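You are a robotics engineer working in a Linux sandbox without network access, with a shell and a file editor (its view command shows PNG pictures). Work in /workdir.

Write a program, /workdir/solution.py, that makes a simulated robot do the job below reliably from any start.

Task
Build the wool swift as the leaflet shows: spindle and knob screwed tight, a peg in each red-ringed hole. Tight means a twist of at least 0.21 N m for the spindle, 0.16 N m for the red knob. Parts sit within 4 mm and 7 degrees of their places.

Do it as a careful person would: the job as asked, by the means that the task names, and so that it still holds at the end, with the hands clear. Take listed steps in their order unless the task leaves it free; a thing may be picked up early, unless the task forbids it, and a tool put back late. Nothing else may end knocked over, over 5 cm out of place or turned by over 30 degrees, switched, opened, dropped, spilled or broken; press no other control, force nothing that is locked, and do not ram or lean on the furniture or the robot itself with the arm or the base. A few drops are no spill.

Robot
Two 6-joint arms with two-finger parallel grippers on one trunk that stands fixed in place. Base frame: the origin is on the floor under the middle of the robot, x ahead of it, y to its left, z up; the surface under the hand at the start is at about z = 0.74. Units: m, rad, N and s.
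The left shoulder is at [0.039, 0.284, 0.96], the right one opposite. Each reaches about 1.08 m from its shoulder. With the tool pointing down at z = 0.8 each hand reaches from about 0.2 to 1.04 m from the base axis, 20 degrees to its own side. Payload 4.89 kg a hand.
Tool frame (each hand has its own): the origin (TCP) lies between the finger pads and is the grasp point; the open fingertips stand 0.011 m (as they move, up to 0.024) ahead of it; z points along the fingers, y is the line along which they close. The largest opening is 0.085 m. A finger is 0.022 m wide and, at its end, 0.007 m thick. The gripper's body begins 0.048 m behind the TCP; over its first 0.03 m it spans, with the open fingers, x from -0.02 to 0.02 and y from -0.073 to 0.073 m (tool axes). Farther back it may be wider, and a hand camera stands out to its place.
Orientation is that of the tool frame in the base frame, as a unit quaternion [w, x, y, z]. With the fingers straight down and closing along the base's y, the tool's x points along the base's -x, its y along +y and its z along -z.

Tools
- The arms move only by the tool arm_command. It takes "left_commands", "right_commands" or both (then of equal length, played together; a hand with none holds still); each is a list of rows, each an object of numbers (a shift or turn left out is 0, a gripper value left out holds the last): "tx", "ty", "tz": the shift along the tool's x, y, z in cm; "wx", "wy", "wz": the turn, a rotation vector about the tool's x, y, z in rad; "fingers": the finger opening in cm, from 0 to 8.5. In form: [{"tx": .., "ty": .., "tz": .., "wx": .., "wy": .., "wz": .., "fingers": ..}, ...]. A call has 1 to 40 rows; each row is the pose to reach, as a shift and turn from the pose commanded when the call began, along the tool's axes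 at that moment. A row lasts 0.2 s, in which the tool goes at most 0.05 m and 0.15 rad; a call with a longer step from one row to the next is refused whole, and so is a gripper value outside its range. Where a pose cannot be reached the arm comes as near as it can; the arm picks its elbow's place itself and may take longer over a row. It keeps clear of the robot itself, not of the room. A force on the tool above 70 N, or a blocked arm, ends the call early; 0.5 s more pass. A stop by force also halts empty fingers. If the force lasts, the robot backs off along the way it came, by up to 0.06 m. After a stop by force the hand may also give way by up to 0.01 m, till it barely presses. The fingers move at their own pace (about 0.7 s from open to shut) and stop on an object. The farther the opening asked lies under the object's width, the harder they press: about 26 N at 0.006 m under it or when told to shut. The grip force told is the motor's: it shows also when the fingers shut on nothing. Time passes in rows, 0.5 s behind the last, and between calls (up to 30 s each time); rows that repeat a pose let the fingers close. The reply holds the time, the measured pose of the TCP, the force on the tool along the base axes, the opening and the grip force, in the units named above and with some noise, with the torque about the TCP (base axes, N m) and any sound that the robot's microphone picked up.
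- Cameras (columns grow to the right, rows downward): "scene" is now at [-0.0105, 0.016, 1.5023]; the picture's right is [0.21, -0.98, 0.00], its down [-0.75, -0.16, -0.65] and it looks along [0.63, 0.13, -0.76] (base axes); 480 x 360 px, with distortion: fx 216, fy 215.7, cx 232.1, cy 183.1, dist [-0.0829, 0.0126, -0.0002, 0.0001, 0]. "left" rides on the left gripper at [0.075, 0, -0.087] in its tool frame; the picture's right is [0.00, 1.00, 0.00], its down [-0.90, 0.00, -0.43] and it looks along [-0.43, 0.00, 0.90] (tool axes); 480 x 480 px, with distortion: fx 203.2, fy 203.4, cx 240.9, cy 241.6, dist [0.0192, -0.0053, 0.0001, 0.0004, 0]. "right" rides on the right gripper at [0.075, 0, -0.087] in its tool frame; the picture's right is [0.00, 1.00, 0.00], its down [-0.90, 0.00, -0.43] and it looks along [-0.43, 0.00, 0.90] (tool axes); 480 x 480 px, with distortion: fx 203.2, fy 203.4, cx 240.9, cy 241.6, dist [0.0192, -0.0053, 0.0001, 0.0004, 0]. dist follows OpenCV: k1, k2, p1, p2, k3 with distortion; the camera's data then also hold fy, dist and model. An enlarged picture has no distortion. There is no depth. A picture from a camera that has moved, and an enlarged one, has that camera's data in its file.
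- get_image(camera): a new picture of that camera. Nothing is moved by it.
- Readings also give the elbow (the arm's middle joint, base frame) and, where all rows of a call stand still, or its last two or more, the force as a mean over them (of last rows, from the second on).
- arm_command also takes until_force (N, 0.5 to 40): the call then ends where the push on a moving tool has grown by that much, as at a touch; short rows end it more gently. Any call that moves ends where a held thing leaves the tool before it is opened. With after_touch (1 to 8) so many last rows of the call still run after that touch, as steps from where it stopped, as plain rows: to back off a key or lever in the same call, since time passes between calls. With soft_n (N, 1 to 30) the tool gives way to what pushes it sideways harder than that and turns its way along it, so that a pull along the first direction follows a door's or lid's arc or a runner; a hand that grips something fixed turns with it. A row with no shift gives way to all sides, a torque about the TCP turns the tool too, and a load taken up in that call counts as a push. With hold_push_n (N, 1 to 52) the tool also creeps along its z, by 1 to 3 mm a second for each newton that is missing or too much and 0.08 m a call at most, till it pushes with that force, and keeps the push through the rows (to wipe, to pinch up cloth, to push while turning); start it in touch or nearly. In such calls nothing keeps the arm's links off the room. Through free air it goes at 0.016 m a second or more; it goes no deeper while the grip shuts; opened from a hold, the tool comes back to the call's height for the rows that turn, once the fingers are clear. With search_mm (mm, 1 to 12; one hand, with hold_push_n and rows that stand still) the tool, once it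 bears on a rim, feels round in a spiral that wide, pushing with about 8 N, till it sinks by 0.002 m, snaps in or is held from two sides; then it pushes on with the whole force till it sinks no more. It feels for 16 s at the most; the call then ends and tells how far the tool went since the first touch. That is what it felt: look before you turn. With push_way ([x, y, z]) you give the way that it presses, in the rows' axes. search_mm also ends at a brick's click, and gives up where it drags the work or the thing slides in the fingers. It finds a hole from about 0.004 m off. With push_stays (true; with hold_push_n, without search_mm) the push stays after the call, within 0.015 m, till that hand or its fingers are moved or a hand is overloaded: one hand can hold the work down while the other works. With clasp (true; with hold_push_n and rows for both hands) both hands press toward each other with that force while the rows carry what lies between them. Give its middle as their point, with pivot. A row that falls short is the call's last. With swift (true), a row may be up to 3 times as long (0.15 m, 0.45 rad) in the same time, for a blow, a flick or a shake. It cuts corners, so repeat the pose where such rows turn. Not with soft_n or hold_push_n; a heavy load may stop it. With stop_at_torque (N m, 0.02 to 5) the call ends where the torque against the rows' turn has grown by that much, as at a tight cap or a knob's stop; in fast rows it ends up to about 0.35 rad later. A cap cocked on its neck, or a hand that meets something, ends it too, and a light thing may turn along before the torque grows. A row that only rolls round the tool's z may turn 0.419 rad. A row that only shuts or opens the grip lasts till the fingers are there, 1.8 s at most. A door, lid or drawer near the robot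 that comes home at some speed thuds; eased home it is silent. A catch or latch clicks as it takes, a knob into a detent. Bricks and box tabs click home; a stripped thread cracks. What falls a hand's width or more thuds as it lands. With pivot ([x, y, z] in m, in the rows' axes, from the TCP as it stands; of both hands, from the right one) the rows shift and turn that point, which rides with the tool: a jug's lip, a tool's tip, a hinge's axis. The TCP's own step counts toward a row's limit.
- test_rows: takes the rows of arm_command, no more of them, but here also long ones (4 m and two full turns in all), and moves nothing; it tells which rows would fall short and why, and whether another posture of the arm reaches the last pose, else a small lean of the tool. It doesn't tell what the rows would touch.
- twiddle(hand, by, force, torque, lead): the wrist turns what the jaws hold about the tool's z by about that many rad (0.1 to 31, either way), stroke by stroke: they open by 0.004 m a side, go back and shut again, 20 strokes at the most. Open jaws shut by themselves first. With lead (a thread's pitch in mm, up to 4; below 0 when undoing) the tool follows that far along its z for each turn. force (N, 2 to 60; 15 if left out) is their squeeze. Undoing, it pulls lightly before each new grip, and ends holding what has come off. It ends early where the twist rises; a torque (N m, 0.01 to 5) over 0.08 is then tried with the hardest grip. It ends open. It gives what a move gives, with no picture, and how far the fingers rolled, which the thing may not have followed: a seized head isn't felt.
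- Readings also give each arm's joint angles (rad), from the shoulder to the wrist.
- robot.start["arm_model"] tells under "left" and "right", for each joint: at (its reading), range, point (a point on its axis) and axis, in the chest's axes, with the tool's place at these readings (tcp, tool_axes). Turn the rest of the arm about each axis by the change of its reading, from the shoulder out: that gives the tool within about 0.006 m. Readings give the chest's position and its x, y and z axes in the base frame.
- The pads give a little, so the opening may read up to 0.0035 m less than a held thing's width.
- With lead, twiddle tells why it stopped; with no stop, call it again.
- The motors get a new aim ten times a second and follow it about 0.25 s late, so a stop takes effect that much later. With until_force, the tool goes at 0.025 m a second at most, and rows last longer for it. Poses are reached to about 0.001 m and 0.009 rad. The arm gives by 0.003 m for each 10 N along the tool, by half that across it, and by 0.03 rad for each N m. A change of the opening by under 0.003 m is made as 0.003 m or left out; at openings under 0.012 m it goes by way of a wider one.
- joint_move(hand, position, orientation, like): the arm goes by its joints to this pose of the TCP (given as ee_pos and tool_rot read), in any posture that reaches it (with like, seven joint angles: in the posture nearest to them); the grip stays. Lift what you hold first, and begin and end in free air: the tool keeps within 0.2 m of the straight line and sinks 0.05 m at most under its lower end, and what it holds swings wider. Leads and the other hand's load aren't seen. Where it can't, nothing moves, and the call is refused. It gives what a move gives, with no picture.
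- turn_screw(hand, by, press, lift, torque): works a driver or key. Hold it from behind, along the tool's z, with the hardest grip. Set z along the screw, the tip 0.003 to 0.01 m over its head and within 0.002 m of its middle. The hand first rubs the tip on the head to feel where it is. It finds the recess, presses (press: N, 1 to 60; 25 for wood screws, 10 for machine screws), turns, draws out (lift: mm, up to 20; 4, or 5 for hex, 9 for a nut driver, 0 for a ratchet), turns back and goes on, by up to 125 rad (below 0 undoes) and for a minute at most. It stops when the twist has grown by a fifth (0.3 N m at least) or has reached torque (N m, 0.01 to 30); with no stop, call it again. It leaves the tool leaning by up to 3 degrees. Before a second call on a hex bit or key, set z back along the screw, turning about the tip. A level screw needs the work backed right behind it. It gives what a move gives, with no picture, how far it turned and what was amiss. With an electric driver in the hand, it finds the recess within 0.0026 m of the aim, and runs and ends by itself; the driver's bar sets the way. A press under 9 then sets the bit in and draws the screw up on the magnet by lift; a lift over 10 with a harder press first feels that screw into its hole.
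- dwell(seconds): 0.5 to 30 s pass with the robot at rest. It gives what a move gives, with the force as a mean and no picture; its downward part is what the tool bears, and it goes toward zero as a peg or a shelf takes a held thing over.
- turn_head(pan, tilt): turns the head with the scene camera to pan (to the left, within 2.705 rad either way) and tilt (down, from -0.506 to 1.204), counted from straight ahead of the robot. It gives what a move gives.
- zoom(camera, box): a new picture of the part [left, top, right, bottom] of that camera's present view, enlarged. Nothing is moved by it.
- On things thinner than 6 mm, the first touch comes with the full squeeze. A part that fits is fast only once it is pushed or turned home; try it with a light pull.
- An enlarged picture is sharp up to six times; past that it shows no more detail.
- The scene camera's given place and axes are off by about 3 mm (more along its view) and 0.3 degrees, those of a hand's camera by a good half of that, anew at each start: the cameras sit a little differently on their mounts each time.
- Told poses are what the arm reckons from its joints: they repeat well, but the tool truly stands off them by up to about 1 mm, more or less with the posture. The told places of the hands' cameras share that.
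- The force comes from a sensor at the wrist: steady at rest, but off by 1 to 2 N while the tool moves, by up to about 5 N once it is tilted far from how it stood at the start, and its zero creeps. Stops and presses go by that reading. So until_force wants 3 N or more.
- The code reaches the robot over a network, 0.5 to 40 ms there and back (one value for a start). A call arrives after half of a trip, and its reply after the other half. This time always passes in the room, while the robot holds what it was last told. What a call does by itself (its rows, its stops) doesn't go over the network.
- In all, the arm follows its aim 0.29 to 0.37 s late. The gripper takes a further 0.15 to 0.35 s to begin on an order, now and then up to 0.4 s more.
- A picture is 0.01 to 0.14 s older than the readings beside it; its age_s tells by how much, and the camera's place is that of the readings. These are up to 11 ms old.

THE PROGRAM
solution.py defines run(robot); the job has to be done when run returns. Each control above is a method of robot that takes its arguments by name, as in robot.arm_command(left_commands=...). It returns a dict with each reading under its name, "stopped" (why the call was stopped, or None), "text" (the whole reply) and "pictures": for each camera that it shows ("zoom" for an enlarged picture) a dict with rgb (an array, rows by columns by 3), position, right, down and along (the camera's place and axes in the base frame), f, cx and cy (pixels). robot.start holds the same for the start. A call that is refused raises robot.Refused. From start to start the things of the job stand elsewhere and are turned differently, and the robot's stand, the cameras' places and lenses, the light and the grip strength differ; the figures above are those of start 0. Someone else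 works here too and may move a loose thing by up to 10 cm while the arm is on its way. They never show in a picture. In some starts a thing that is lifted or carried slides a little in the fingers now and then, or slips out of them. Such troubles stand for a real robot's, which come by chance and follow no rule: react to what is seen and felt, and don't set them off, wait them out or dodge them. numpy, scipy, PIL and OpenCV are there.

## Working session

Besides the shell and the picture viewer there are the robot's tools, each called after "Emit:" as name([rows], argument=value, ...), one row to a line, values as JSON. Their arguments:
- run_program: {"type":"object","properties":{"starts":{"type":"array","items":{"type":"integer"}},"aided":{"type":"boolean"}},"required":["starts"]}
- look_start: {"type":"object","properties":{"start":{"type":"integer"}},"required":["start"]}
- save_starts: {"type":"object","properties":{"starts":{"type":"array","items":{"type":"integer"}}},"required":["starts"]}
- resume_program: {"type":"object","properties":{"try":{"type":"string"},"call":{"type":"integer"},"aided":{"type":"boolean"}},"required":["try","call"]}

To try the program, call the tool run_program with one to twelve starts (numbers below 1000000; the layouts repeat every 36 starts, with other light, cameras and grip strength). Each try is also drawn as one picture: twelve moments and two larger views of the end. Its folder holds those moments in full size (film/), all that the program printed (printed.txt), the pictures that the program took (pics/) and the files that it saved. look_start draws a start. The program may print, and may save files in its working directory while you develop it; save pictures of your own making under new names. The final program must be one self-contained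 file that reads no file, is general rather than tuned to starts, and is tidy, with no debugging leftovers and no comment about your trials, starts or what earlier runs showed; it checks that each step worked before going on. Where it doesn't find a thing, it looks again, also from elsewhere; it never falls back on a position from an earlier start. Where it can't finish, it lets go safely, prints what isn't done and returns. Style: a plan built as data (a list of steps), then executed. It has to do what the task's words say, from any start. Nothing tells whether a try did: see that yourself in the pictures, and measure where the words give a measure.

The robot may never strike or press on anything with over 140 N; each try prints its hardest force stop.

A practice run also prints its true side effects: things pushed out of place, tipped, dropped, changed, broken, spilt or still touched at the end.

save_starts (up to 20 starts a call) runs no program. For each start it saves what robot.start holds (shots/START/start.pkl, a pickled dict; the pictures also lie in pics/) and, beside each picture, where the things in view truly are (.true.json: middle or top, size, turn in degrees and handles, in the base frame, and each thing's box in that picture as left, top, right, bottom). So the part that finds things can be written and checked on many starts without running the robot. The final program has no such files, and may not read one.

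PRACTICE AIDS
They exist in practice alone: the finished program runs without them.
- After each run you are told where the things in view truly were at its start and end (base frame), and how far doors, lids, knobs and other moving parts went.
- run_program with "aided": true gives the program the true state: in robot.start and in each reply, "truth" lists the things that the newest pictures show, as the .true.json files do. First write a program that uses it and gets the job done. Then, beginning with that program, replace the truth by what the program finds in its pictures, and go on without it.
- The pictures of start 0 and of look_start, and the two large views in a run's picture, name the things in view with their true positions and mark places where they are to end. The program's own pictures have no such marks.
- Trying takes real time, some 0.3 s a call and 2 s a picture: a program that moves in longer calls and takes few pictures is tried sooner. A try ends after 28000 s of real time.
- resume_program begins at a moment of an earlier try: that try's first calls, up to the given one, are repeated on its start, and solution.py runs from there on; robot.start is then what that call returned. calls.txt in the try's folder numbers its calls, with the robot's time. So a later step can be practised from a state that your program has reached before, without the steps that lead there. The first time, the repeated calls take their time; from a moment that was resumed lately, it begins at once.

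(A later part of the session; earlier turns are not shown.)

```bash
cd /workdir && cat src/d_*.py src/e_*.py
```

```text
# ---------------------------------------------------------------- finding things anywhere on the table

HEIGHT_PLAY = twists_of(np.eye(4), (0, 0, 0.5))


def likeness(rgb, colour):
    """How well colours agree with a colour's spans, from 0 to 1."""
    red, green, blue = np.moveaxis(rgb + 0.02, -1, 0)
    miss = 0.0
    for value, (low, high), soft in zip((np.log(red / green), np.log(blue / green), green), colour, (0.05, 0.04, 0.12)):
        miss = miss + ((value - np.clip(value, low, high)) / soft) ** 2
    return np.exp(-miss)


def colour_share(pictures, kind, pose, others=()):
    """How well the visible spots of a thing show its colour."""
    points = carry(pose, kind.spots)
    found = [likeness(picture.colours_at(points), kind.colour)[picture.shows(points, (), others)]
             for picture in pictures]
    found = np.hstack(found)
    return float(found.mean()) if len(found) else 0.5


class TopView:
    """Pictures merged into a view from above of one level: its colours and its edges in eight directions.
    What other things hide in a picture is left out."""
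    CELL = 3 * MM
    LOW, HIGH = np.array([0.15, -0.66]), np.array([1.2, 1.08])

    def __init__(self, pictures, height, others=()):
        cells = np.rint((self.HIGH - self.LOW) / self.CELL).astype(int)
        xs, ys = (low + (np.arange(2 * count) - 0.5) * self.CELL / 2 for low, count in zip(self.LOW, cells))
        fine = np.stack([*np.meshgrid(xs, ys, indexing="ij"), np.full((len(xs), len(ys)), height)], -1)
        self.steepness = np.zeros(cells, np.float32)
        self.rgb = np.zeros((*cells, 3), np.float32)
        self.edges = np.zeros((8, *cells), np.float32)
        for picture in pictures:
            self.add(picture, fine, tuple(cells[::-1]), others)

    def add(self, picture, fine, size, others):
        sparse = fine[2::4, 2::4]
        shown, free = (picture.shows(sparse.reshape(-1, 3), (), cover).reshape(sparse.shape[:2])
                       for cover in ((), others))
        steepness = free * cv2.erode(shown.astype(np.uint8), np.ones((3, 3))) * unit(picture.eye - sparse)[..., 2]
        steepness = cv2.resize(steepness.astype(np.float32), size, interpolation=cv2.INTER_NEAREST)
        better = steepness > self.steepness
        rgb = picture.colours(picture.pixels(fine))
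        down, across = (cv2.Sobel(rgb, cv2.CV_32F, *order) / 8 for order in ((0, 1), (1, 0)))
        xx, yy, xy = (down ** 2).sum(-1), (across ** 2).sum(-1), (down * across).sum(-1)
        size_of_change = np.sqrt(np.hypot(xx - yy, 2 * xy))
        direction = np.arctan2(2 * xy, xx - yy) / 2
        for index in range(8):
            agreement = np.maximum(np.cos(2 * (direction - index * np.pi / 8)), 0) ** 2
            evidence = cv2.dilate(agreement * size_of_change / (size_of_change + 0.04), np.ones((3, 3), np.uint8))
            self.edges[index][better] = cv2.resize(evidence, size, interpolation=cv2.INTER_AREA)[better]
        self.rgb[better] = cv2.resize(rgb, size, interpolation=cv2.INTER_AREA)[better]
        self.steepness = np.maximum(self.steepness, steepness)

    def blank(self, points):
        """Gives the surroundings of these points the colour of no part."""
        taken = np.zeros(self.steepness.shape, np.uint8)
        cells = np.clip(np.rint((points[:, :2] - self.LOW) / self.CELL).astype(int), 0, np.array(taken.shape) - 1)
        taken[tuple(cells.T)] = 1
        self.rgb[cv2.dilate(taken, np.ones((5, 5), np.uint8)) > 0] = (0, 0, 1)

    def candidates(self, kind, rest):
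        """The most likely poses of a thing that rests so, best first."""
        eye = carry(inverse(rest), Z * 9.0)
        strokes = kind.shape.edges(eye)
        for solid in kind.shape.solids:
            strokes = strokes[~solid.hides(eye, strokes[:, 0], -0.3 * MM)]
        heights = carry(rest, strokes[:, 0])[:, 2]
        strokes = strokes[np.abs(heights - level_of(kind, rest)) < 11 * MM]
        strokes = strokes[np.linspace(0, len(strokes) - 1, min(len(strokes), 70)).astype(int)]
        rim = int(kind.radius / self.CELL) + 3
        layers = np.pad(np.vstack([self.edges, likeness(self.rgb, kind.colour)[None].astype(np.float32)]),
                        ((0, 0), (rim, rim), (rim, rim)))
        rows, columns = self.steepness.shape

        def mean_under(points, layer_numbers):
            total = np.zeros((rows, columns), np.float32)
            for (row, column), layer in zip(np.rint(points[:, :2] / self.CELL).astype(int) + rim, layer_numbers):
                total += layers[layer, row:row + rows, column:column + columns]
            return total / len(points)

        best, best_yaw = np.zeros((2, rows, columns), np.float32)
        for yaw in spread(0, kind.period_at(rest), 5 * MM / kind.radius)[:-1]:
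            pose = spin(Z * yaw) @ rest
            spans = strokes[:, 1] @ pose[:3, :3].T
            directions = np.rint(np.arctan2(spans[:, 1], spans[:, 0]) / (np.pi / 8) + 4).astype(int) % 8
            score = (mean_under(carry(pose, strokes[:, 0]), directions)
                     * (0.15 + mean_under(carry(pose, kind.spots), itertools.repeat(8))))
            best_yaw[score > best] = yaw
            best = np.maximum(best, score)
        for _ in range(80):
            row, column = np.unravel_index(best.argmax(), best.shape)
            yield frame((*(self.LOW + self.CELL * np.array([row, column])), 0), Z * best_yaw[row, column]) @ rest
            cv2.circle(best, (int(column), int(row)), max(4, int(0.3 * kind.radius / self.CELL)), 0.0, -1)

    def table_edges(self):
        """Where the blue top ends toward the robot, to the right and to the left."""
        red, _, blue = np.moveaxis(self.rgb + 0.02, -1, 0)
        blueness = np.log(blue / red)
        xs, ys = (low + self.CELL * np.arange(count) for low, count in zip(self.LOW, red.shape))
        seen = (self.steepness > 0) & (ys > -0.3) & (ys < 0.7)
        rows = np.flatnonzero((seen.sum(1) > 100) & (xs < 0.6))
        by_row = np.array([np.median(blueness[row, seen[row]]) for row in rows])
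        strong = [i for i in range(3, len(rows) - 5)
                  if np.median(by_row[i:i + 5]) - np.median(by_row[max(i - 5, 0):i]) > 0.07]
        front = rows[strong[0] + np.argmax(np.diff(by_row)[strong[0] - 1:strong[0] + 5]) if strong else 3]
        by_column = np.sort(np.where(self.steepness > 0, blueness, -1)[front:], 0)[-40]
        on_top = ys[by_column > np.median(by_column) - 0.12]
        return xs[front], on_top[0], on_top[-1]


def level_of(kind, rest):
    """The height at which a resting thing shows its outline best."""
    return float(carry(rest, kind.spots)[:, 2].mean())


def lengthwise(pose):
    """The bearing of a resting thing's long axis."""
    return bearing(pose[:3, 0] if is_upright(pose) else pose[:3, 2])


def flat_twists(kind, pose, reach, turn=None):
    """The motions left to a thing that rests on a top: along it and, unless it is an upright ring, about its normal."""
    turn = turn or min(reach * MM / kind.radius, kind.period_at(pose) / 2, 23 * DEG) / DEG
    return twists_of(spin(Z * lengthwise(pose)), (reach, reach, 0), (0, 0, turn))


def loose_twists(kind, pose, reach):
    """All motions of a thing that may lie askew, each moving its outline by up to so many mm."""
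    points = np.array(kind.shape.strokes)[:, 0]
    turns = [reach * MM / np.linalg.norm(np.cross(points, axis), axis=-1).max() / DEG for axis in (X, Y, Z)]
    return twists_of(pose, (reach, reach, reach), np.minimum(turns, 25) * (1, 1, not kind.is_round))


def shows_notch(pictures, pose, others):
    """Whether a foot has a notch on top; None if that is hidden."""
    views = [EdgeProfiles(picture, [(notch_shape(), pose)], others, 2 * MM) for picture in pictures]
    edges = np.hstack([view.strength.max(1) for view in views])
    return np.median(edges) > 0.028 if len(edges) > 3 else None


def shows_bore(picture, pose):
    """Whether the knob has a dark bore in its upper face."""
    face = carry(pose, Z * np.sign(pose[2, 2]) * 12 * MM)
    middle, ring = (np.median(picture.colours_at(face + radius * MM * level_directions(45))[:, 0])
                    for radius in (1.5, 8))
    return middle < 0.6 * ring


def side_agrees(pictures, kind, pose, others=()):
    """The two feet look the same but for the notch on top, and the knob's two ends but for the bore."""
    if kind is KNOB and is_upright(pose):
        return shows_bore(pictures[0], pose) == (pose[2, 2] < 0)
    if kind in (FOOT_BELOW, FOOT_ABOVE):
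        return shows_notch(pictures, pose, others) in (None, kind is FOOT_BELOW)
    return True


def looks_right(picture, part, found, others):
    """Whether a match shows the part and not something like it. Glare may hide the colour of one that fits well."""
    look = ([picture], part.kind, found.motion @ part.pose, others)
    return side_agrees(*look) and (found.support > WELL_MATCHED or colour_share(*look) > 0.3)


def refit(pictures, kind, pose, reach, others=()):
    """The merit and the pose of a resting thing, fitted within so many mm of a guess.
    A round thing is fitted to its best picture alone; it may be partly hidden, and glare may hide its colour."""
    shown = {picture: picture.shows(carry(pose, kind.spots), (), others).mean() for picture in pictures}
    near = [picture for picture in pictures if shown[picture]]
    if not near:
        return 0.0, pose
    if kind.is_round:
        near = [max(near, key=lambda picture: 5 * shown[picture] + unit(picture.eye - pose[:3, 3])[2])]
    found = match(near, [(kind.shape, pose)], others, pose[:3, 3], flat_twists(kind, pose, reach), HEIGHT_PLAY)
    fitted = found.motion @ pose
    colour = colour_share(near, kind, fitted, others)
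    merit = found.support * (np.sqrt(colour * shown[near[0]]) if kind.is_round else colour)
    return merit * side_agrees(near, kind, fitted, others), raised(fitted, pose[2, 3] - fitted[2, 3])


# ---------------------------------------------------------------- one arm

DOWN = spin(Y * np.pi)
MOST_LEAN = 58 * DEG
ROW_KEYS = ("tx", "ty", "tz", "wx", "wy", "wz")
FELL_SHORT = "it could go no farther"


def pointing(place, yaw=0.0, lean=(0, 0, 0)):
    """A tool pose: fingers down, turned by yaw about the vertical, then leant by a rotation vector."""
    return frame(place, lean) @ spin(Z * yaw) @ DOWN


@dataclass
class Posture:
    """The arm's joints from the wrist to the elbow, its heading, its wrist's roll and the reach to spare."""
    joints: np.ndarray
    heading: float
    roll: float
    spare: float


class Arm:
    """Moves one hand, and takes pictures with its camera."""

    def __init__(self, link, side):
        self.link, self.side = link, side
        model = link.state["arm_model"][side]
        points = np.array(model["point"]) + link.state["chest position"]
        across = np.array(model["axis"][1])
        self.base = points[0]
        self.offset = (points[5] - self.base) @ across
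        self.upper, self.fore = (np.linalg.norm(np.cross(points[b] - points[a], across)) for a, b in ((1, 3), (3, 4)))
        self.wrist = np.linalg.norm(points[6, :2] - points[5, :2])
        self.length = points[5, 2] - self.pose[2, 3]
        self.roll_limit = model["range"][6][1] - 0.08
        self.outward = np.sign(self.base[1])
        first = link.state["pictures"][side]
        self.lens = np.array([first["f"], first["cx"], first["cy"], *first["rgb"].shape[1::-1]], float)
        self.mount = inverse(self.pose) @ Picture(first, None, []).told
        self.correction = self.held = self.grasp = None
        self.width = self.open_to = self.rest_moment = 0.0
        self.aim, self.aim_checks = self.pose, 1

    def reading(self, name):
        return self.link.state[f"{self.side}_{name}"]

    @property
    def pose(self):
        w, x, y, z = self.reading("tool_rot")
        return frame(self.reading("ee_pos"), Rotation.from_quat([x, y, z, w]).as_rotvec())

    @property
    def opening(self):
        return float(self.reading("grip_width"))

    def posture(self, pose):
        """The elbow-up posture that reaches a tool pose, or None."""
        fingers = pose[:3, 2]
        last = pose[:3, 3] - self.length * fingers
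        span = np.linalg.norm((last - self.base)[:2])
        if span < 0.3:
            return None
        heading = bearing(last - self.base) - np.arcsin(self.offset / span)
        ahead = np.array([np.cos(heading), np.sin(heading), 0])
        across = np.cross(Z, ahead)
        link = unit(np.cross(fingers, across))
        middle = last - self.wrist * link
        first = middle - self.offset * across
        reach = np.linalg.norm(first - self.base)
        spare = self.upper + self.fore - reach
        roll = float(np.arctan2(np.cross(pose[:3, 0], -link) @ fingers, -link @ pose[:3, 0]))
        if spare < 2 * MM or reach < 0.2 or abs(roll) > self.roll_limit or abs(fingers @ across) > 0.9:
            return None
        lift = np.arccos((self.upper ** 2 + reach ** 2 - self.fore ** 2) / (2 * self.upper * reach))
        elbow = self.base + self.upper * carry(spin(-across * lift), (first - self.base) / reach)
        return Posture(np.array([last, middle, first, elbow]), heading, roll, spare)

    def strain(self, pose):
        """How awkward a tool pose is; infinite under the other arm, or if it or the place above is out of reach."""
        lean = angle_between(pose[:3, 2], -Z)
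        posture = lean < MOST_LEAN and self.posture(raised(pose, 0.05)) and self.posture(pose)
        if not posture:
            return np.inf
        from_other = ((posture.joints[:3] - self.base * (1, -1, 1)) @ unit(X + self.outward * Y)).min()
        return (lean / (30 * DEG) + crowding(posture.spare, 2 * MM, 0.06) + crowding(from_other, 0.25, 0.33)
                + 0.1 * abs(posture.roll) - posture.spare + 0.7)

    def within_reach(self, pose):
        """The pose, drawn toward the arm's base as far as is needed to reach it."""
        inward = unit((self.base - pose[:3, 3]) * (1, 1, 0))
        return next((drawn for step in range(15) if self.posture(drawn := frame(inward * step * 0.01) @ pose)), pose)

    def overhead(self, place):
        """The tool pose that points down at a place, or as near as it reaches, with the wrist not rolled."""
        pose = self.within_reach(pointing(place, bearing(place - self.base)))
        posture = self.posture(pose)
        if posture is None:
            raise Trouble(f"the {self.side} arm does not reach far enough")
        return pose @ spin(Z * posture.roll)

    def between(self, start, end, shares):
        """Poses on the straight way, with the wrist rolling the way round that its joint allows."""
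        def parts(pose):
            lean = swing(-Z, pose[:3, 2])
            yaw = bearing(-(spin(-lean) @ pose)[:3, 0])
            posture = self.posture(pose)
            near = posture.heading + posture.roll if posture else bearing(pose[:3, 3] - self.base)
            return np.r_[pose[:3, 3], lean, near + wrapped(yaw - near)]
        first, second = parts(start), parts(end)
        if callable(shares):
            change = second - first
            shares = shares(np.linalg.norm(change[:3]), np.linalg.norm(change[3:6]) + abs(change[6]))
        mixes = [first + share * (second - first) for share in shares]
        return [pointing(mix[:3], mix[6], mix[3:6]) for mix in mixes]

    def leg(self, start, end, step):
        def shares(distance, angle):
            count = int(np.ceil(max(distance / step, angle / 0.13, 1)))
            return np.arange(1, count + 1) / count
        return self.between(start, end, shares)

    def play(self, poses, fingers=None, **options):
        """Sends poses as rows, in as many calls as they need. Tells why the arm was stopped, if it was."""
        while poses:
            rows = []
            for pose in poses[:40]:
                change = inverse(self.aim) @ pose
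                turn = turn_of(change)
                if np.linalg.norm(turn) > 2.9:
                    break
                rows.append(dict(zip(ROW_KEYS, np.r_[change[:3, 3] * 100, turn].tolist())))
                if fingers is not None:
                    rows[-1]["fingers"] = 100 * min(fingers, 85 * MM)
            stopped = self.link.call("arm_command", **{f"{self.side}_commands": rows}, **options)["stopped"]
            if stopped or gap(self.pose, poses[len(rows) - 1]) > 0.02:
                self.lose_aim()
                return stopped or FELL_SHORT
            self.aim, poses = poses[len(rows) - 1], poses[len(rows):]
        return None

    def lose_aim(self):
        self.aim, self.aim_checks = self.pose, 1

    def check_aim(self):
        """Rows count from the commanded pose, which is not told. In free air the measured one scatters round it."""
        error = inverse(self.aim) @ self.pose
        if np.linalg.norm(error[:3, 3]) > 1.5 * MM or np.linalg.norm(turn_of(error)) > 0.015:
            return self.lose_aim()
        self.aim_checks = min(self.aim_checks + 1, 5)
        self.aim = self.aim @ frame(error[:3, 3] / self.aim_checks, turn_of(error) / self.aim_checks)

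    def move(self, *waypoints, fingers=None, step=0.04):
        """Goes through the waypoints in free air. Short last rows make the arm end where it was sent.
        An arm that can go no farther backs out of that corner."""
        end = waypoints[-1]
        before = waypoints[-2] if len(waypoints) > 1 else self.aim
        back = before[:3, 3] - end[:3, 3]
        back = unit(back) if np.linalg.norm(back) > 6 * MM else Z
        poses = [self.aim]
        for start, goal in itertools.pairwise([self.aim, *waypoints[:-1], frame(back * 6 * MM) @ end]):
            poses += self.leg(start, goal, step)
        stopped = self.play(poses[1:] + [frame(back * 3 * MM) @ end, end, end], fingers)
        if stopped == FELL_SHORT:
            reached = np.argmin([np.abs(pose - self.pose).sum() for pose in poses])
            self.play(self.leg(self.pose, poses[reached], step) + poses[:reached][::-1])
        if stopped:
            raise Trouble(f"the {self.side} arm was stopped on its way: {stopped}")
        self.check_aim()

    def settle(self, goal):
        """Goes to a goal nearby as exactly as the arm can."""
        for _ in range(3):
            self.move(goal)
            error = inverse(goal) @ self.pose
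            if np.linalg.norm(error[:2, 3]) < 0.4 * MM and np.linalg.norm(turn_of(error)) < 0.005:
                break

    def feel(self, *waypoints, force=4.0, step=2.5 * MM):
        """Goes slowly through the waypoints until something is touched. Tells whether it was."""
        poses = []
        for start, goal in itertools.pairwise([self.aim, *waypoints]):
            poses += self.leg(start, goal, step)
        return bool(self.play(poses, until_force=force))

    def shut_on(self, width, name):
        self.width, self.open_to = width, self.opening
        self.play([self.aim], fingers=0)
        if abs(self.opening - width) > 3.5 * MM:
            raise Trouble(f"the fingers did not shut on the {name} as they should")

    def release(self):
        if self.opening < self.open_to - 2 * MM:
            self.play([self.aim], fingers=self.open_to)
        self.held, self.open_to = None, 0.0

    @property
    def is_loaded(self):
        return self.opening > max(self.width - 8 * MM, 3 * MM)

    def check_load(self):
        if not self.is_loaded:
            raise Trouble(f"the {self.held.name} slipped out of the fingers")
        self.held.pose = self.load

    def moment(self, centre):
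        """The torque that the hand feels about the vertical through a point."""
        return float((self.reading("torque") + np.cross(self.pose[:3, 3] - centre, self.reading("contact_force")))[2])

    def solids(self):
        return [solid.moved(self.pose) for solid in hand_solids(self.opening)]

    @property
    def load(self):
        """The pose of the held part."""
        return self.pose @ self.grasp

    def zoom(self, box):
        data = self.link.call("zoom", camera=self.side, box=[float(edge) for edge in box])["pictures"]["zoom"]
        return Picture(data, self.correction, self.solids())

    def picture_of(self, points):
        """An enlarged picture of the square part of the view that holds these points."""
        local = carry(inverse(self.pose @ self.mount), points)
        size = self.lens[3:]
        pixels = np.clip(self.lens[0] * local[:, :2] / np.maximum(local[:, 2:], 0.02) + self.lens[1:3], 0, size)
        low, high = pixels.min(0), pixels.max(0)
        half = np.clip((high - low).max() / 2, size.min() / 12, size.min() / 2 - 8)
        middle = np.clip((low + high) / 2, half, size - half)
        return self.zoom([*(middle - half), *(middle + half)])


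class Link:
    """The robot's controls, with the newest readings."""

    def __init__(self, robot):
        self.robot = robot
        self.state = dict(robot.start)

    def call(self, control, **arguments):
        try:
            reply = getattr(self.robot, control)(**arguments)
        except self.robot.Refused as refusal:
            raise Trouble(f"{control} was refused: {refusal}") from refusal
        self.state.update(reply)
        return reply
```

```bash
cd /workdir && cat src/f_*.py src/g_*.py
```

```text
# ---------------------------------------------------------------- what stands where

@dataclass(eq=False)
class Part:
    name: str
    kind: Kind
    pose: np.ndarray = None
    built: bool = False
    lost_at: np.ndarray = None

    def solids(self):
        return [solid.moved(self.pose) for solid in self.kind.shape.solids]

    def skin(self):
        return carry(self.pose, self.kind.shape.skin)

    def lose(self, last_pose):
        self.pose, self.lost_at = None, last_pose


ON_TABLE = {"parts board": BOARD, "lower foot": FOOT_BELOW, "upper foot": FOOT_ABOVE, "dark arm": ARM_BELOW,
            "pale arm": ARM_ABOVE, "leaflet": LEAFLET, "spindle": SPINDLE}
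# The board's kit, with the place of each part's origin on the board in mm.
ON_BOARD = {"spacer": (SPACER, (32, -45, 23)), "bearing ring": (BEARING, (-30, -75, 16.5)),
            "collar": (COLLAR, (32, -125, 16.5)), "knob": (KNOB, (35, 20, 24.5)),
            "peg 1": (PEG, (30, 80, 12)), "peg 2": (PEG, (-30, 80, 12)),
            "peg 3": (PEG, (30, 135, 12)), "peg 4": (PEG, (-30, 135, 12))}
TABLE_TOP = Solid(frame((0.8, 0.2, TABLE - 0.1)), np.array([0.6, 1.2, 0.1]))
SIGHTED = 0.35


def nearest_alike(part, pose):
    """Of the poses that look the same, the one turned least from the part's last."""
    if part.kind.period_at(pose) != np.pi:
        return pose
    return max(pose, pose @ spin(Z * np.pi), key=lambda each: each[:3, 0] @ part.pose[:3, 0])


class Bench:
    """The things on the table as last seen, and the room between them."""

    def __init__(self):
        self.parts = {name: Part(name, kind) for name, kind in ON_TABLE.items()}
        self.parts.update({name: Part(name, kind) for name, (kind, _) in ON_BOARD.items()})
        self.edges = None

    def __getitem__(self, name):
        return self.parts[name]

    def solids(self, *but):
        return [solid for part in self.parts.values() if part.pose is not None and part not in but
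                for solid in part.solids()]

    def skin(self, *but):
        return np.vstack([part.skin() for part in self.parts.values() if part.pose is not None and part not in but])

    def inland(self, points):
        """The least distance of the points from the table's edges."""
        front, right, left = self.edges
        return float(min(points[..., 0].min() - front, points[..., 1].min() - right, left - points[..., 1].max()))

    def top_near(self, pose, *but):
        """The height of the highest thing within a hand's width of a place."""
        points = np.vstack([self.skin(*but), np.r_[pose[:2, 3], TABLE]])
        return float(points[np.linalg.norm(points[:, :2] - pose[:2, 3], axis=-1) < 0.045, 2].max())

    def is_under_arms(self, place):
        """Whether the swift has its arms, and they can hide a place or keep a hand from it."""
        bar = self["pale arm"]
        return bar.built and place[2] < bar.pose[2, 3] and gap_across(frame(place), bar.pose) < 0.3

    def may_rest(self, part, pose):
        """Whether a thing can be there: on the table, not inside another one, and the leaflet facing the robot."""
        middle, is_askew = carry(pose, part.kind.spots).mean(0), pose[0, 3] < 0.7 or pose[0, 0] < 0.85
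        if self.inland(middle) < 8 * MM or (part.kind is LEAFLET and is_askew):
            return False
        placed, riding = Part(part.name, part.kind, pose), self.riding_on(part)
        others = [other for other in self.parts.values() if other.pose is not None and other not in riding]
        solids = self.solids(*riding)
        covered = np.mean(np.any([solid.distance(carry(pose, part.kind.spots)) < 1.5 * MM for solid in solids], 0))
        depths = [clearance(placed.skin(), solids)] + [clearance(other.skin(), placed.solids()) for other in others]
        return covered < 0.3 and min(depths) > -5 * MM

    def riding_on(self, part):
        """A part and all that goes with it when it is moved."""
        if part.kind is BOARD and part.pose is not None:
            kit = [self[name] for name in ON_BOARD if self[name].pose is not None and not self[name].built]
            return [part] + [each for each in kit if clearance(each.skin(), part.solids()) < 2 * MM]
        return [other for other in self.parts.values() if other.built] if part.built else [part]

    def shift(self, part, moved):
        """Notes that a part has moved. When the swift's arms spin, its feet stay."""
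        spins = part.built and part.kind in (ARM_BELOW, ARM_ABOVE)
        axis = self["spindle"].pose[:3, 3] if spins else None
        for other in self.riding_on(part):
            stays = spins and other.kind not in (ARM_BELOW, ARM_ABOVE, PEG)
            other.pose = (frame(carry(moved, axis) - axis) if stays else moved) @ other.pose

    def settled(self, part, pose):
        """The pose in which a thing rests on what is under it: on the lowest plane that lies above all of that."""
        own = carry(pose, part.kind.shape.skin)
        ground = frame((*own.mean(0)[:2], own[:, 2].min()), Z * lengthwise(pose))
        half = np.abs(carry(inverse(ground), own)).max(0)[:2]
        under = carry(inverse(ground), self.skin(part))
        corners = [(*(half * signs), TABLE - ground[2, 3]) for signs in itertools.product((1, -1), repeat=2)]
        under = np.vstack([under[(np.abs(under[:, :2]) < half - MM).all(-1)], corners])
        plane = linprog((1, 0, 0), -np.c_[np.ones(len(under)), under[:, :2]], -under[:, 2], bounds=(None, None)).x
        return ground @ frame(Z * plane[0], swing(Z, unit(np.r_[-plane[1:], 1]))) @ inverse(ground) @ pose

    def grounded(self, part, pose, eye):
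        """The pose, shifted along the line of sight until the thing just touches what is behind it."""
        solids, sight = self.solids(part) + [TABLE_TOP], unit(pose[:3, 3] - eye)
        shifted = [frame(sight * depth * MM) @ pose for depth in range(12, -13, -1)]
        return next((each for each in shifted if clearance(carry(each, part.kind.shape.skin), solids) > -MM), pose)

    def sightings_in_holes(self, pictures, part):
        """(merit, pose) pairs for a peg that has dropped into the mouth of a free hole, upright or leaning."""
        board, bars = self["parts board"], (self["dark arm"], self["pale arm"])
        holes = [board.pose @ frame(np.array(place) * MM) for kind, place in ON_BOARD.values() if kind is PEG]
        holes += [bar.pose @ frame(np.array([x, 0, 9]) * MM) for bar in bars for x in (RED_RING, -RED_RING)]
        leans = [np.eye(4)] + [spin(axis * 25 * DEG) @ frame(Z * 10 * MM) for axis in level_directions(45)]
        others, twists = self.solids(part), twists_of(np.eye(4), (2, 2, 0), (9, 9, 0))
        for hole in holes:
            if clearance(carry(hole, PEG.spots[2:]), others) > 0:
                poses, mouth = [hole @ lean for lean in leans], hole[:3, 3]
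                fits = [match(pictures, [(PEG.shape, pose)], others, mouth, twists, HEIGHT_PLAY) for pose in poses]
                found, pose = max(zip(fits, poses), key=lambda pair: pair[0].support)
                if found.support > MATCHED:
                    yield found.support, found.motion @ pose

    def sightings(self, pictures, part, rest, lift):
        """(merit, pose) pairs for a part that rests so on the table or, with a lift, on other things."""
        rest, is_lost = raised(rest, TABLE + lift), part.lost_at is not None
        others = self.solids(*self.riding_on(part)) if is_lost else []
        view = TopView(pictures, level_of(part.kind, rest), others)
        if is_lost and not lift:
            view.blank(self.skin(*self.riding_on(part)))
        guesses = view.candidates(part.kind, rest)
        if lift:
            pairs = ((guess, self.settled(part, guess)) for guess in itertools.islice(guesses, 40))
            guesses = (pose for guess, pose in pairs if abs(pose[2, 3] - guess[2, 3]) < 14 * MM
                       and np.linalg.norm(turn_of(pose @ inverse(guess))) < 24 * DEG)
        guesses = (pose for pose in guesses if self.may_rest(part, pose))
        return [refit(pictures, part.kind, pose, 12 if lift else 6, others)
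                for pose in itertools.islice(guesses, 8 if is_lost and not lift else 4)]

    def spot(self, pictures, part, lifts=(0,), near=None):
        """Poses at which the pictures may show a part, the most likely first."""
        found = [(merit, pose, 1.2 * bool(lift)) for lift, rest in itertools.product(lifts, part.kind.rests)
                 for merit, pose in self.sightings(pictures, part, rest, lift)]
        if part.kind is PEG:
            found += [(merit, pose, 0.6) for merit, pose in self.sightings_in_holes(pictures, part)]
        least = SIGHTED if near is None and part.kind is not LEAFLET else SIGHTED / 2
        ranked = [(merit / (1 + oddness + (0 if near is None else gap(pose, near) / 0.4)), pose)
                  for merit, pose, oddness in found if merit > least]
        return [pose for _, pose in sorted(ranked, key=lambda each: -each[0])]

    def read_survey(self, pictures):
        """Notes the things that have not been seen yet. Tells the names of those still missing."""
        self.edges = self.edges or TopView(pictures, TABLE).table_edges()
        for name in ON_TABLE:
            part = self[name]
            if part.pose is None:
                part.pose = next(iter(self.spot(pictures, part)), None)
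                if part.kind is BOARD and part.pose is not None:
                    self.stock_board(pictures)
        return [name for name in ON_TABLE if self[name].pose is None and name != "leaflet"]

    def review(self, pictures, but):
        """Notes the new place of each thing on the table that the pictures should show, but do not."""
        for part in (self[name] for name in ON_TABLE if name != "leaflet"):
            is_base = part.name == "lower foot"
            if part is but or part.pose is None or (part.built and not is_base):
                continue
            spots = carry(part.pose, part.kind.spots)
            in_view = np.any([picture.shows(spots) for picture in pictures], 0).mean() > 0.6
            if in_view and refit(pictures, part.kind, part.pose, 6, self.solids(part))[0] < SIGHTED:
                near = [pose for pose in self.spot(pictures, part) if gap(pose, part.pose) < 0.15]
                if near:
                    self.shift(part, nearest_alike(part, near[0]) @ inverse(part.pose))

    def stock_board(self, pictures):
        """Expects the kit at its places on the board, whichever way round the board shows its colours."""
        def kit(board):
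            return {name: board @ frame(np.array(place) * MM) for name, (_, place) in ON_BOARD.items()}
        board = self["parts board"]
        board.pose = max(board.pose, board.pose @ spin(Z * np.pi), key=lambda pose: sum(
            colour_share(pictures, self[name].kind, place) for name, place in kit(pose).items()))
        for name, pose in kit(board.pose).items():
            self[name].pose = pose

    def room(self, arm, pose, opening, solids):
        """The least distance from the arm at a tool pose to the solids and the table; negative if out of reach."""
        posture = arm.posture(pose)
        if posture is None:
            return -1.0
        solids = solids + [TABLE_TOP]
        least = clearance(carry(pose, hand_skin(round(opening / MM))), solids)
        for (start, end), radius in zip(itertools.pairwise(posture.joints), (0.055, 0.06, 0.085)):
            least = min(least, clearance(np.linspace(start, end, 8), solids, radius + least) - radius)
        return least

    def squeeze(self, arm, tool, opening, solids):
        """How tight it is for the open hand to come down to a tool pose. The tips may end close above a top."""
        if self.room(arm, tool, opening, solids) < 0.5 * MM:
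            return np.inf
        rooms = (self.room(arm, raised(tool, height * MM), opening, solids) for height in (9, 28, 50))
        return 2 * crowding(min(rooms), 2.5 * MM, 10 * MM)

    def choose_site(self, left, right):
        """A pose for the lower foot that leaves room for the whole swift, in reach of both hands."""
        lower, upper, pale = self["lower foot"], self["upper foot"], self["pale arm"]
        others = self.solids(lower, upper)
        tall = self.solids(*(self[name] for name in ON_TABLE if name != "leaflet"))
        pegs = np.array([part.pose[:3, 3] for part in self.parts.values() if part.kind is PEG])
        foot = FOOT_BELOW.shape.skin[::7]
        cross = np.vstack([foot, carry(spin(Z * np.pi / 2), foot)])
        spokes = [toward(angle) for angle in (45, 135, 225, 315)]
        swift = np.array([spoke * length + Z * 0.02 for spoke in spokes for length in np.linspace(0.05, 0.2, 8)])

        def judge(site):
            feet, arms = carry(site, cross), carry(site, swift)
            cost = crowding(self.inland(feet), 0.012, 0.035) + 3 * crowding(self.inland(arms), -0.1, 0.1)
            cost += crowding(clearance(feet, others, 0.06), 0.018, 0.06)
            cost += crowding(clearance(carry(site, foot), upper.solids(), 0.05), 0.018, 0.05)
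            cost += crowding(clearance(arms, tall, 0.12), 0.06, 0.12)
            cost += crowding(np.linalg.norm((arms - pale.pose[:3, 3])[:, :2], axis=-1).min(), 0.08, 0.14)
            cost += 3 * crowding(np.linalg.norm((pegs - site[:3, 3])[:, :2], axis=-1).min(), 0.1, 0.245)
            reaches = [(left, site[:3, 3])] + [(right, carry(site, spoke * RED_RING * MM)) for spoke in spokes]
            for arm, place in reaches if np.isfinite(cost) else ():
                posture = arm.posture(pointing(place + Z * 0.2, bearing(place - arm.base)))
                cost += crowding(posture.spare if posture else -1, 0.01, 0.08)
            return cost, site

        xs, ys = spread(self.edges[0] + 0.12, 0.72, 0.02), spread(-0.15, 0.45, 0.02)
        places = itertools.product(xs, ys, range(0, 180, 15))
        options = [(np.hypot(x - 0.52, y - 0.12) / 0.12 + 0.1 * abs(np.cos(2 * yaw * DEG)),
                    frame((x, y, TABLE), Z * yaw * DEG) @ FOOT_BELOW.rests[0]) for x, y, yaw in places]
        site = cheapest(options, judge)[1]
        if site is None:
            raise Trouble("there is no room on the table to build the swift")
        return site

    def free_places(self, part, near, rests):
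        """(cost, pose) pairs for setting a part down on the table: the nearest places that have room round them."""
        def cost(pose):
            points = carry(pose, part.kind.shape.skin[::3])
            return (gap_across(pose, near) / 0.15 + crowding(self.inland(points), 0.03, 0.08)
                    + crowding(clearance(points, others, 0.07), 0.025, 0.07))

        others = self.solids(part)
        grid = itertools.product(spread(self.edges[0] + 0.07, 0.8, 0.05), spread(-0.25, 0.6, 0.05), rests)
        poses = [frame((x, y, TABLE), Z * yaw) @ rest
                 for x, y, rest in grid for yaw in spread(0, part.kind.period_at(rest), 30 * DEG)[:-1]]
        places = ((cost(pose), pose) for pose in sorted(poses, key=lambda pose: gap_across(pose, near)))
        return list(itertools.islice((place for place in places if np.isfinite(place[0])), 200))


# ---------------------------------------------------------------- choosing grips

TIP_GAP = 1.5 * MM
LEAD_OF_TIPS = 10 * MM
STROKE = 85 * DEG
DRAG = 30 * MM
FOOT_END = Hold(0, 45, 6)
ARM_SIDE = Hold(0, 36, 6)
TILTS = np.array([0, 12, -12, 24, -24, 36, -36, 46, -46, 53, -53]) * DEG


@dataclass
class Move:
    """One pick and place: the arm, its tool pose at the pick, the part's width there, the opening, and where to."""
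    arm: Arm
    tool: np.ndarray
    width: float
    opening: float
    goal: np.ndarray
    is_last: bool = True


def tool_at(point, closing, tilt, hold, floor):
    """The tool pose that holds a point from above, tilted about the closing direction, with the tips above a floor."""
    fingers = carry(spin(closing * tilt), unit(closing * closing[2] - Z))
    sideways = np.cross(closing, fingers)
    spare = point[2] - floor - TIP_GAP - 11 * MM * abs(sideways[2])
    depth = min(hold.depth * MM, spare / -fingers[2])
    if depth < min(hold.depth * MM, 0):
        return None
    tool = frame(point + fingers * (depth - tip_reach(hold.width * MM)))
    tool[:3, :3] = np.stack([sideways, closing, fingers], -1)
    return tool


def grips(kind, pose, holds=None, floor=None, tilts=TILTS):
    """(hold, tool pose) pairs for a part at this pose. A bar is held beside its middle, which the camera then sees."""
    floor = floor or max(carry(pose, kind.shape.skin)[:, 2].min(), TABLE)
    for hold in holds or kind.holds:
        if kind.is_round and abs(pose[2, 2]) > (0.99 if kind.has_tip else 0.9):
            closings = [] if hold.on_faces else level_directions()
        else:
            across = unit(np.cross(Z, pose[:3, 2])) if kind.is_round else pose[:3, 1]
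            closings = [side * (pose[:3, 2] if hold.on_faces else across) for side in (1, -1)]
        for closing, tilt in itertools.product(closings, tilts):
            point = carry(pose, Z * hold.height * MM) + np.cross(closing, Z) * hold.aside * MM
            tool = tool_at(point, closing, tilt, hold, floor)
            if tool is not None:
                yield hold, tool


def shuts_freely(kind, pose, hold, tool):
    """Whether nothing but the pads meets the part when the fingers shut."""
    own = [solid.moved(pose) for solid in kind.shape.solids]
    return clearance(carry(tool, hand_skin(round(hold.width + 2))), own) > 0.3 * MM


def touches(part, away):
    """Ways to draw a round part off with the shut fingertips: (cost, place of their leading edge, lean, stroke).
    They rake it from behind or, pressed onto its top, drag it if it stands and roll it if it lies."""
    stands, heights = is_upright(part.pose), part.skin()[:, 2]
    if not part.kind.is_round or (stands and part.kind.has_tip):
        return
    for hold, lean in itertools.product(part.kind.holds[:2], np.array([0, 15, 28, 38, 46, 53]) * DEG):
        radius, middle = hold.width / 2 * MM, carry(part.pose, Z * hold.height * MM)
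        crest = np.r_[middle[:2], heights.max()] if stands else middle + Z * radius
        drop = crest[2] - heights.min() - 7 * MM
        yield 0, crest - away * (radius + 4 * MM + drop * np.tan(lean)) - Z * drop, lean, DRAG
        for lead in spread(0, radius - 3 * MM, 2 * MM) if stands else spread(4, 17, 1.5) * MM if not lean else ():
            yield 1 + lead / 4 / MM, crest + away * lead, lean, DRAG if stands else 2 * (20 * MM - lead)


def alike(kind, pose):
    """The poses in which a part fills the same place."""
    return [pose @ spin(Z * angle * DEG) for angle in range(0, 360, 15 if kind.is_round else 180)]


class Planner:
    """Finds the arm and the grip that can take a part to a goal."""

    def __init__(self, bench, arms):
        self.bench, self.arms = bench, arms

    def best_goal(self, arm, part, tool_in_part, opening, goals):
        """The cost and the goal at which a grip is easiest to let go of."""
        others = self.bench.solids(part)
        tools = [(goal @ tool_in_part, goal) for goal in goals]
        options = [(arm.strain(tool), (tool, goal)) for tool, goal in tools]
        return cheapest(options, lambda option: (self.bench.squeeze(arm, option[0], opening, others), option[1]), 6)

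    def direct(self, part, pose, goals):
        """The cost and the move that takes a part from a pose to a goal in one go."""
        others = self.bench.solids(part)

        def judge(option):
            arm, hold, tool, opening = option
            if not shuts_freely(part.kind, pose, hold, tool):
                return np.inf, None
            cost = self.bench.squeeze(arm, tool, opening, others)
            if np.isinf(cost):
                return cost, None
            further, goal = self.best_goal(arm, part, inverse(pose) @ tool, opening, goals)
            return cost + further, Move(arm, tool, hold.width * MM, opening, goal)

        options = []
        for (hold, tool), arm in itertools.product(grips(part.kind, pose), self.arms):
            hides_tip = part.kind.has_tip and tool[:3, 0] @ pose[:3, 2] > 0.3
            lean = min(angle_between((goal @ inverse(pose) @ tool)[:3, 2], -Z) for goal in goals[:2])
            if lean < MOST_LEAN and not hides_tip:
                cost = hold.cost + arm.strain(tool) + 0.1 * angle_between(tool[:3, 0], arm.pose[:3, 0])
                for gape, extra in ((16, 0), (9, 0.8)):
                    options.append((cost + extra, (arm, hold, tool, (hold.width + gape) * MM)))
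        return cheapest(options, judge, 14)

    def onto_table(self, part, near, rests, onward):
        """The move that sets a part down near a pose, where and how the onward cost from there is low.
        Leaning fingers may reach the table a little before the part does."""
        def judge(place):
            cost = onward(place)
            if np.isinf(cost):
                return cost, None
            goals = [raised(goal, LEAD_OF_TIPS) for goal in self.same_rest(part, place)]
            further, move = self.direct(part, part.pose, goals)
            return cost + further, move

        if self.direct(part, part.pose, [part.pose])[1] is None:
            return None
        move = cheapest(self.bench.free_places(part, near, rests), judge, 6)[1]
        return move and replace(move, goal=raised(move.goal, -LEAD_OF_TIPS), is_last=False)

    @staticmethod
    def same_rest(part, place):
        """The goals that leave a part resting at this place. One that already lies so keeps its side up."""
        if part.kind.is_round and not is_upright(place) and not is_upright(part.pose):
            return [frame(place[:3, 3], Z * (bearing(place[:3, 2]) - bearing(part.pose[:3, 2])))
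                    @ frame(-part.pose[:3, 3]) @ part.pose]
        return alike(part.kind, place)

    def plan(self, part, goals):
        """The next move that brings a part toward a goal, or None. A toppled ring or knob is first stood up."""
        kind, halfway = part.kind, frame((part.pose[:3, 3] + goals[0][:3, 3]) / 2)
        if kind.is_round and not kind.has_tip and part.pose[2, 2] < 0.7:
            return self.onto_table(part, halfway, [kind.rests[1 if is_upright(part.pose) else 0]], lambda place: 0.0)
        return (self.direct(part, part.pose, goals)[1]
                or self.onto_table(part, halfway, kind.rests, lambda place: self.direct(part, place, goals)[0]))

    def release_at(self, arm, pose):
        """The cost and the goal for letting the held part go at a pose, or at one that fills the same place."""
        return self.best_goal(arm, arm.held, inverse(arm.grasp), arm.open_to, alike(arm.held.kind, pose))

    def aside(self, arm):
        """A free place on the table where the held part can be set down with the present grip."""
        places = self.bench.free_places(arm.held, arm.load, arm.held.kind.rests)
        goal = cheapest(places, functools.partial(self.release_at, arm), 6)[1]
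        if goal is None:
            raise Trouble(f"there is no room to set the {arm.held.name} down")
        return goal

    def dragging(self, part):
        """The arm, its tool pose with the shut tips behind a round part or on it, and the stroke that frees it."""
        others, skin, across = self.bench.solids(part), part.skin(), unit(np.cross(Z, part.pose[:3, 2]))
        column, options = np.vstack([skin, skin + Z * 0.06]), []
        for away in level_directions() if is_upright(part.pose) else (across, -across):
            if clearance(skin + away * DRAG / 3, others) < min(clearance(skin, others), MM):
                continue
            tightness = -clearance(column + away * DRAG, others) / (5 * MM)
            for (cost, edge, lean, length), arm, side in itertools.product(touches(part, away), self.arms, (1, -1)):
                upright = pointing(Z * tip_reach(0) - away * 11 * MM, bearing(side * away))
                tool = frame(edge, np.cross(Z, away) * lean) @ upright
                options.append((tightness + cost + arm.strain(tool), (arm, tool, away * length)))

        def judge(option):
            arm, tool, stroke = option
            poses = (tool, frame(stroke) @ tool, raised(tool, 0.02))
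            return 0.0 if all(self.bench.room(arm, pose, 0, others) > 1.5 * MM for pose in poses) else np.inf, option

        choice = cheapest(options, judge)[1]
        if choice is None:
            raise Trouble(f"there is no room to take the {part.name}")
        return choice

    def steadying(self, arm, feet):
        """A tool pose on the end of a foot that leans away and leaves the room over the spindle to the other hand."""
        solids = self.bench.solids() + [drum(110, 120, 400).moved(feet[0].pose)]
        options = []
        for foot, side, flip, tilt in itertools.product(feet, (1, -1), (1, -1), (28, 38, 48)):
            outward = side * foot.pose[:3, 0]
            end = foot.pose[:3, 3] + outward * 0.105
            tool = tool_at(end, flip * np.cross(Z, outward), flip * tilt * DEG, FOOT_END, TABLE)
            options.append((arm.strain(tool) + 3 * (1 - outward[1] * arm.outward), tool))
        tool = cheapest(options, lambda tool: (self.bench.squeeze(arm, tool, FOOT_END.opening, solids), tool))[1]
        if tool is None:
            raise Trouble("there is no room to hold the feet")
        return tool

    def turning(self, arm, part, hold, underside, tilts, others):
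        """A tool pose on an upright part from which the hand can turn it clockwise by a stroke."""
        def judge(tool):
            if not shuts_freely(part.kind, part.pose, hold, tool):
                return np.inf, None
            return max(self.bench.squeeze(arm, pose, hold.opening, others) for pose in swept(tool)), tool

        def swept(tool):
            return [turned_about(tool, part.pose[:3, 3], -Z * angle) for angle in np.linspace(0, STROKE, 4)]

        away = unit(arm.base * (0, 1, 0))
        options = [(max(map(arm.strain, swept(tool))) + 2 * swept(tool)[1][:3, 2] @ away, tool)
                   for _, tool in grips(part.kind, part.pose, [hold], part.pose[2, 3] + underside * MM, tilts)]
        tool = cheapest(options, judge, 10)[1]
        if tool is None:
            raise Trouble(f"there is no room to turn the {part.name}")
        return tool

    def swinging(self, bars, angles):
        """The arm, its tool pose on one of the swift's arms, and one of the angles by which they are free to turn."""
        centre, solids, options = bars[0].pose[:3, 3], self.bench.solids(), []
        loose = self.bench.solids(*self.bench.riding_on(bars[0]))
        for angle in angles:
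            sweep = [carry(turned_about(bar.pose, centre, Z * turn), bar.kind.shape.skin)
                     for bar in bars for turn in spread(0, angle, 3 * DEG)[1:]]
            cost = abs(angle) + crowding(clearance(np.vstack(sweep), loose), 2 * MM, 15 * MM)
            for arm, bar, side, flip in itertools.product(self.arms, bars, (1, -1), (1, -1)):
                tool = tool_at(carry(bar.pose, X * side * 0.088), flip * bar.pose[:3, 1], 0, ARM_SIDE, TABLE)
                strain = arm.strain(tool) + arm.strain(turned_about(tool, centre, Z * angle))
                options.append((cost + strain, (arm, tool, angle)))
        choice = cheapest(options, lambda each: (self.bench.squeeze(*each[:2], ARM_SIDE.opening, solids), each))[1]
        if choice is None:
            raise Trouble("there is no room to turn the arms")
        return choice
```

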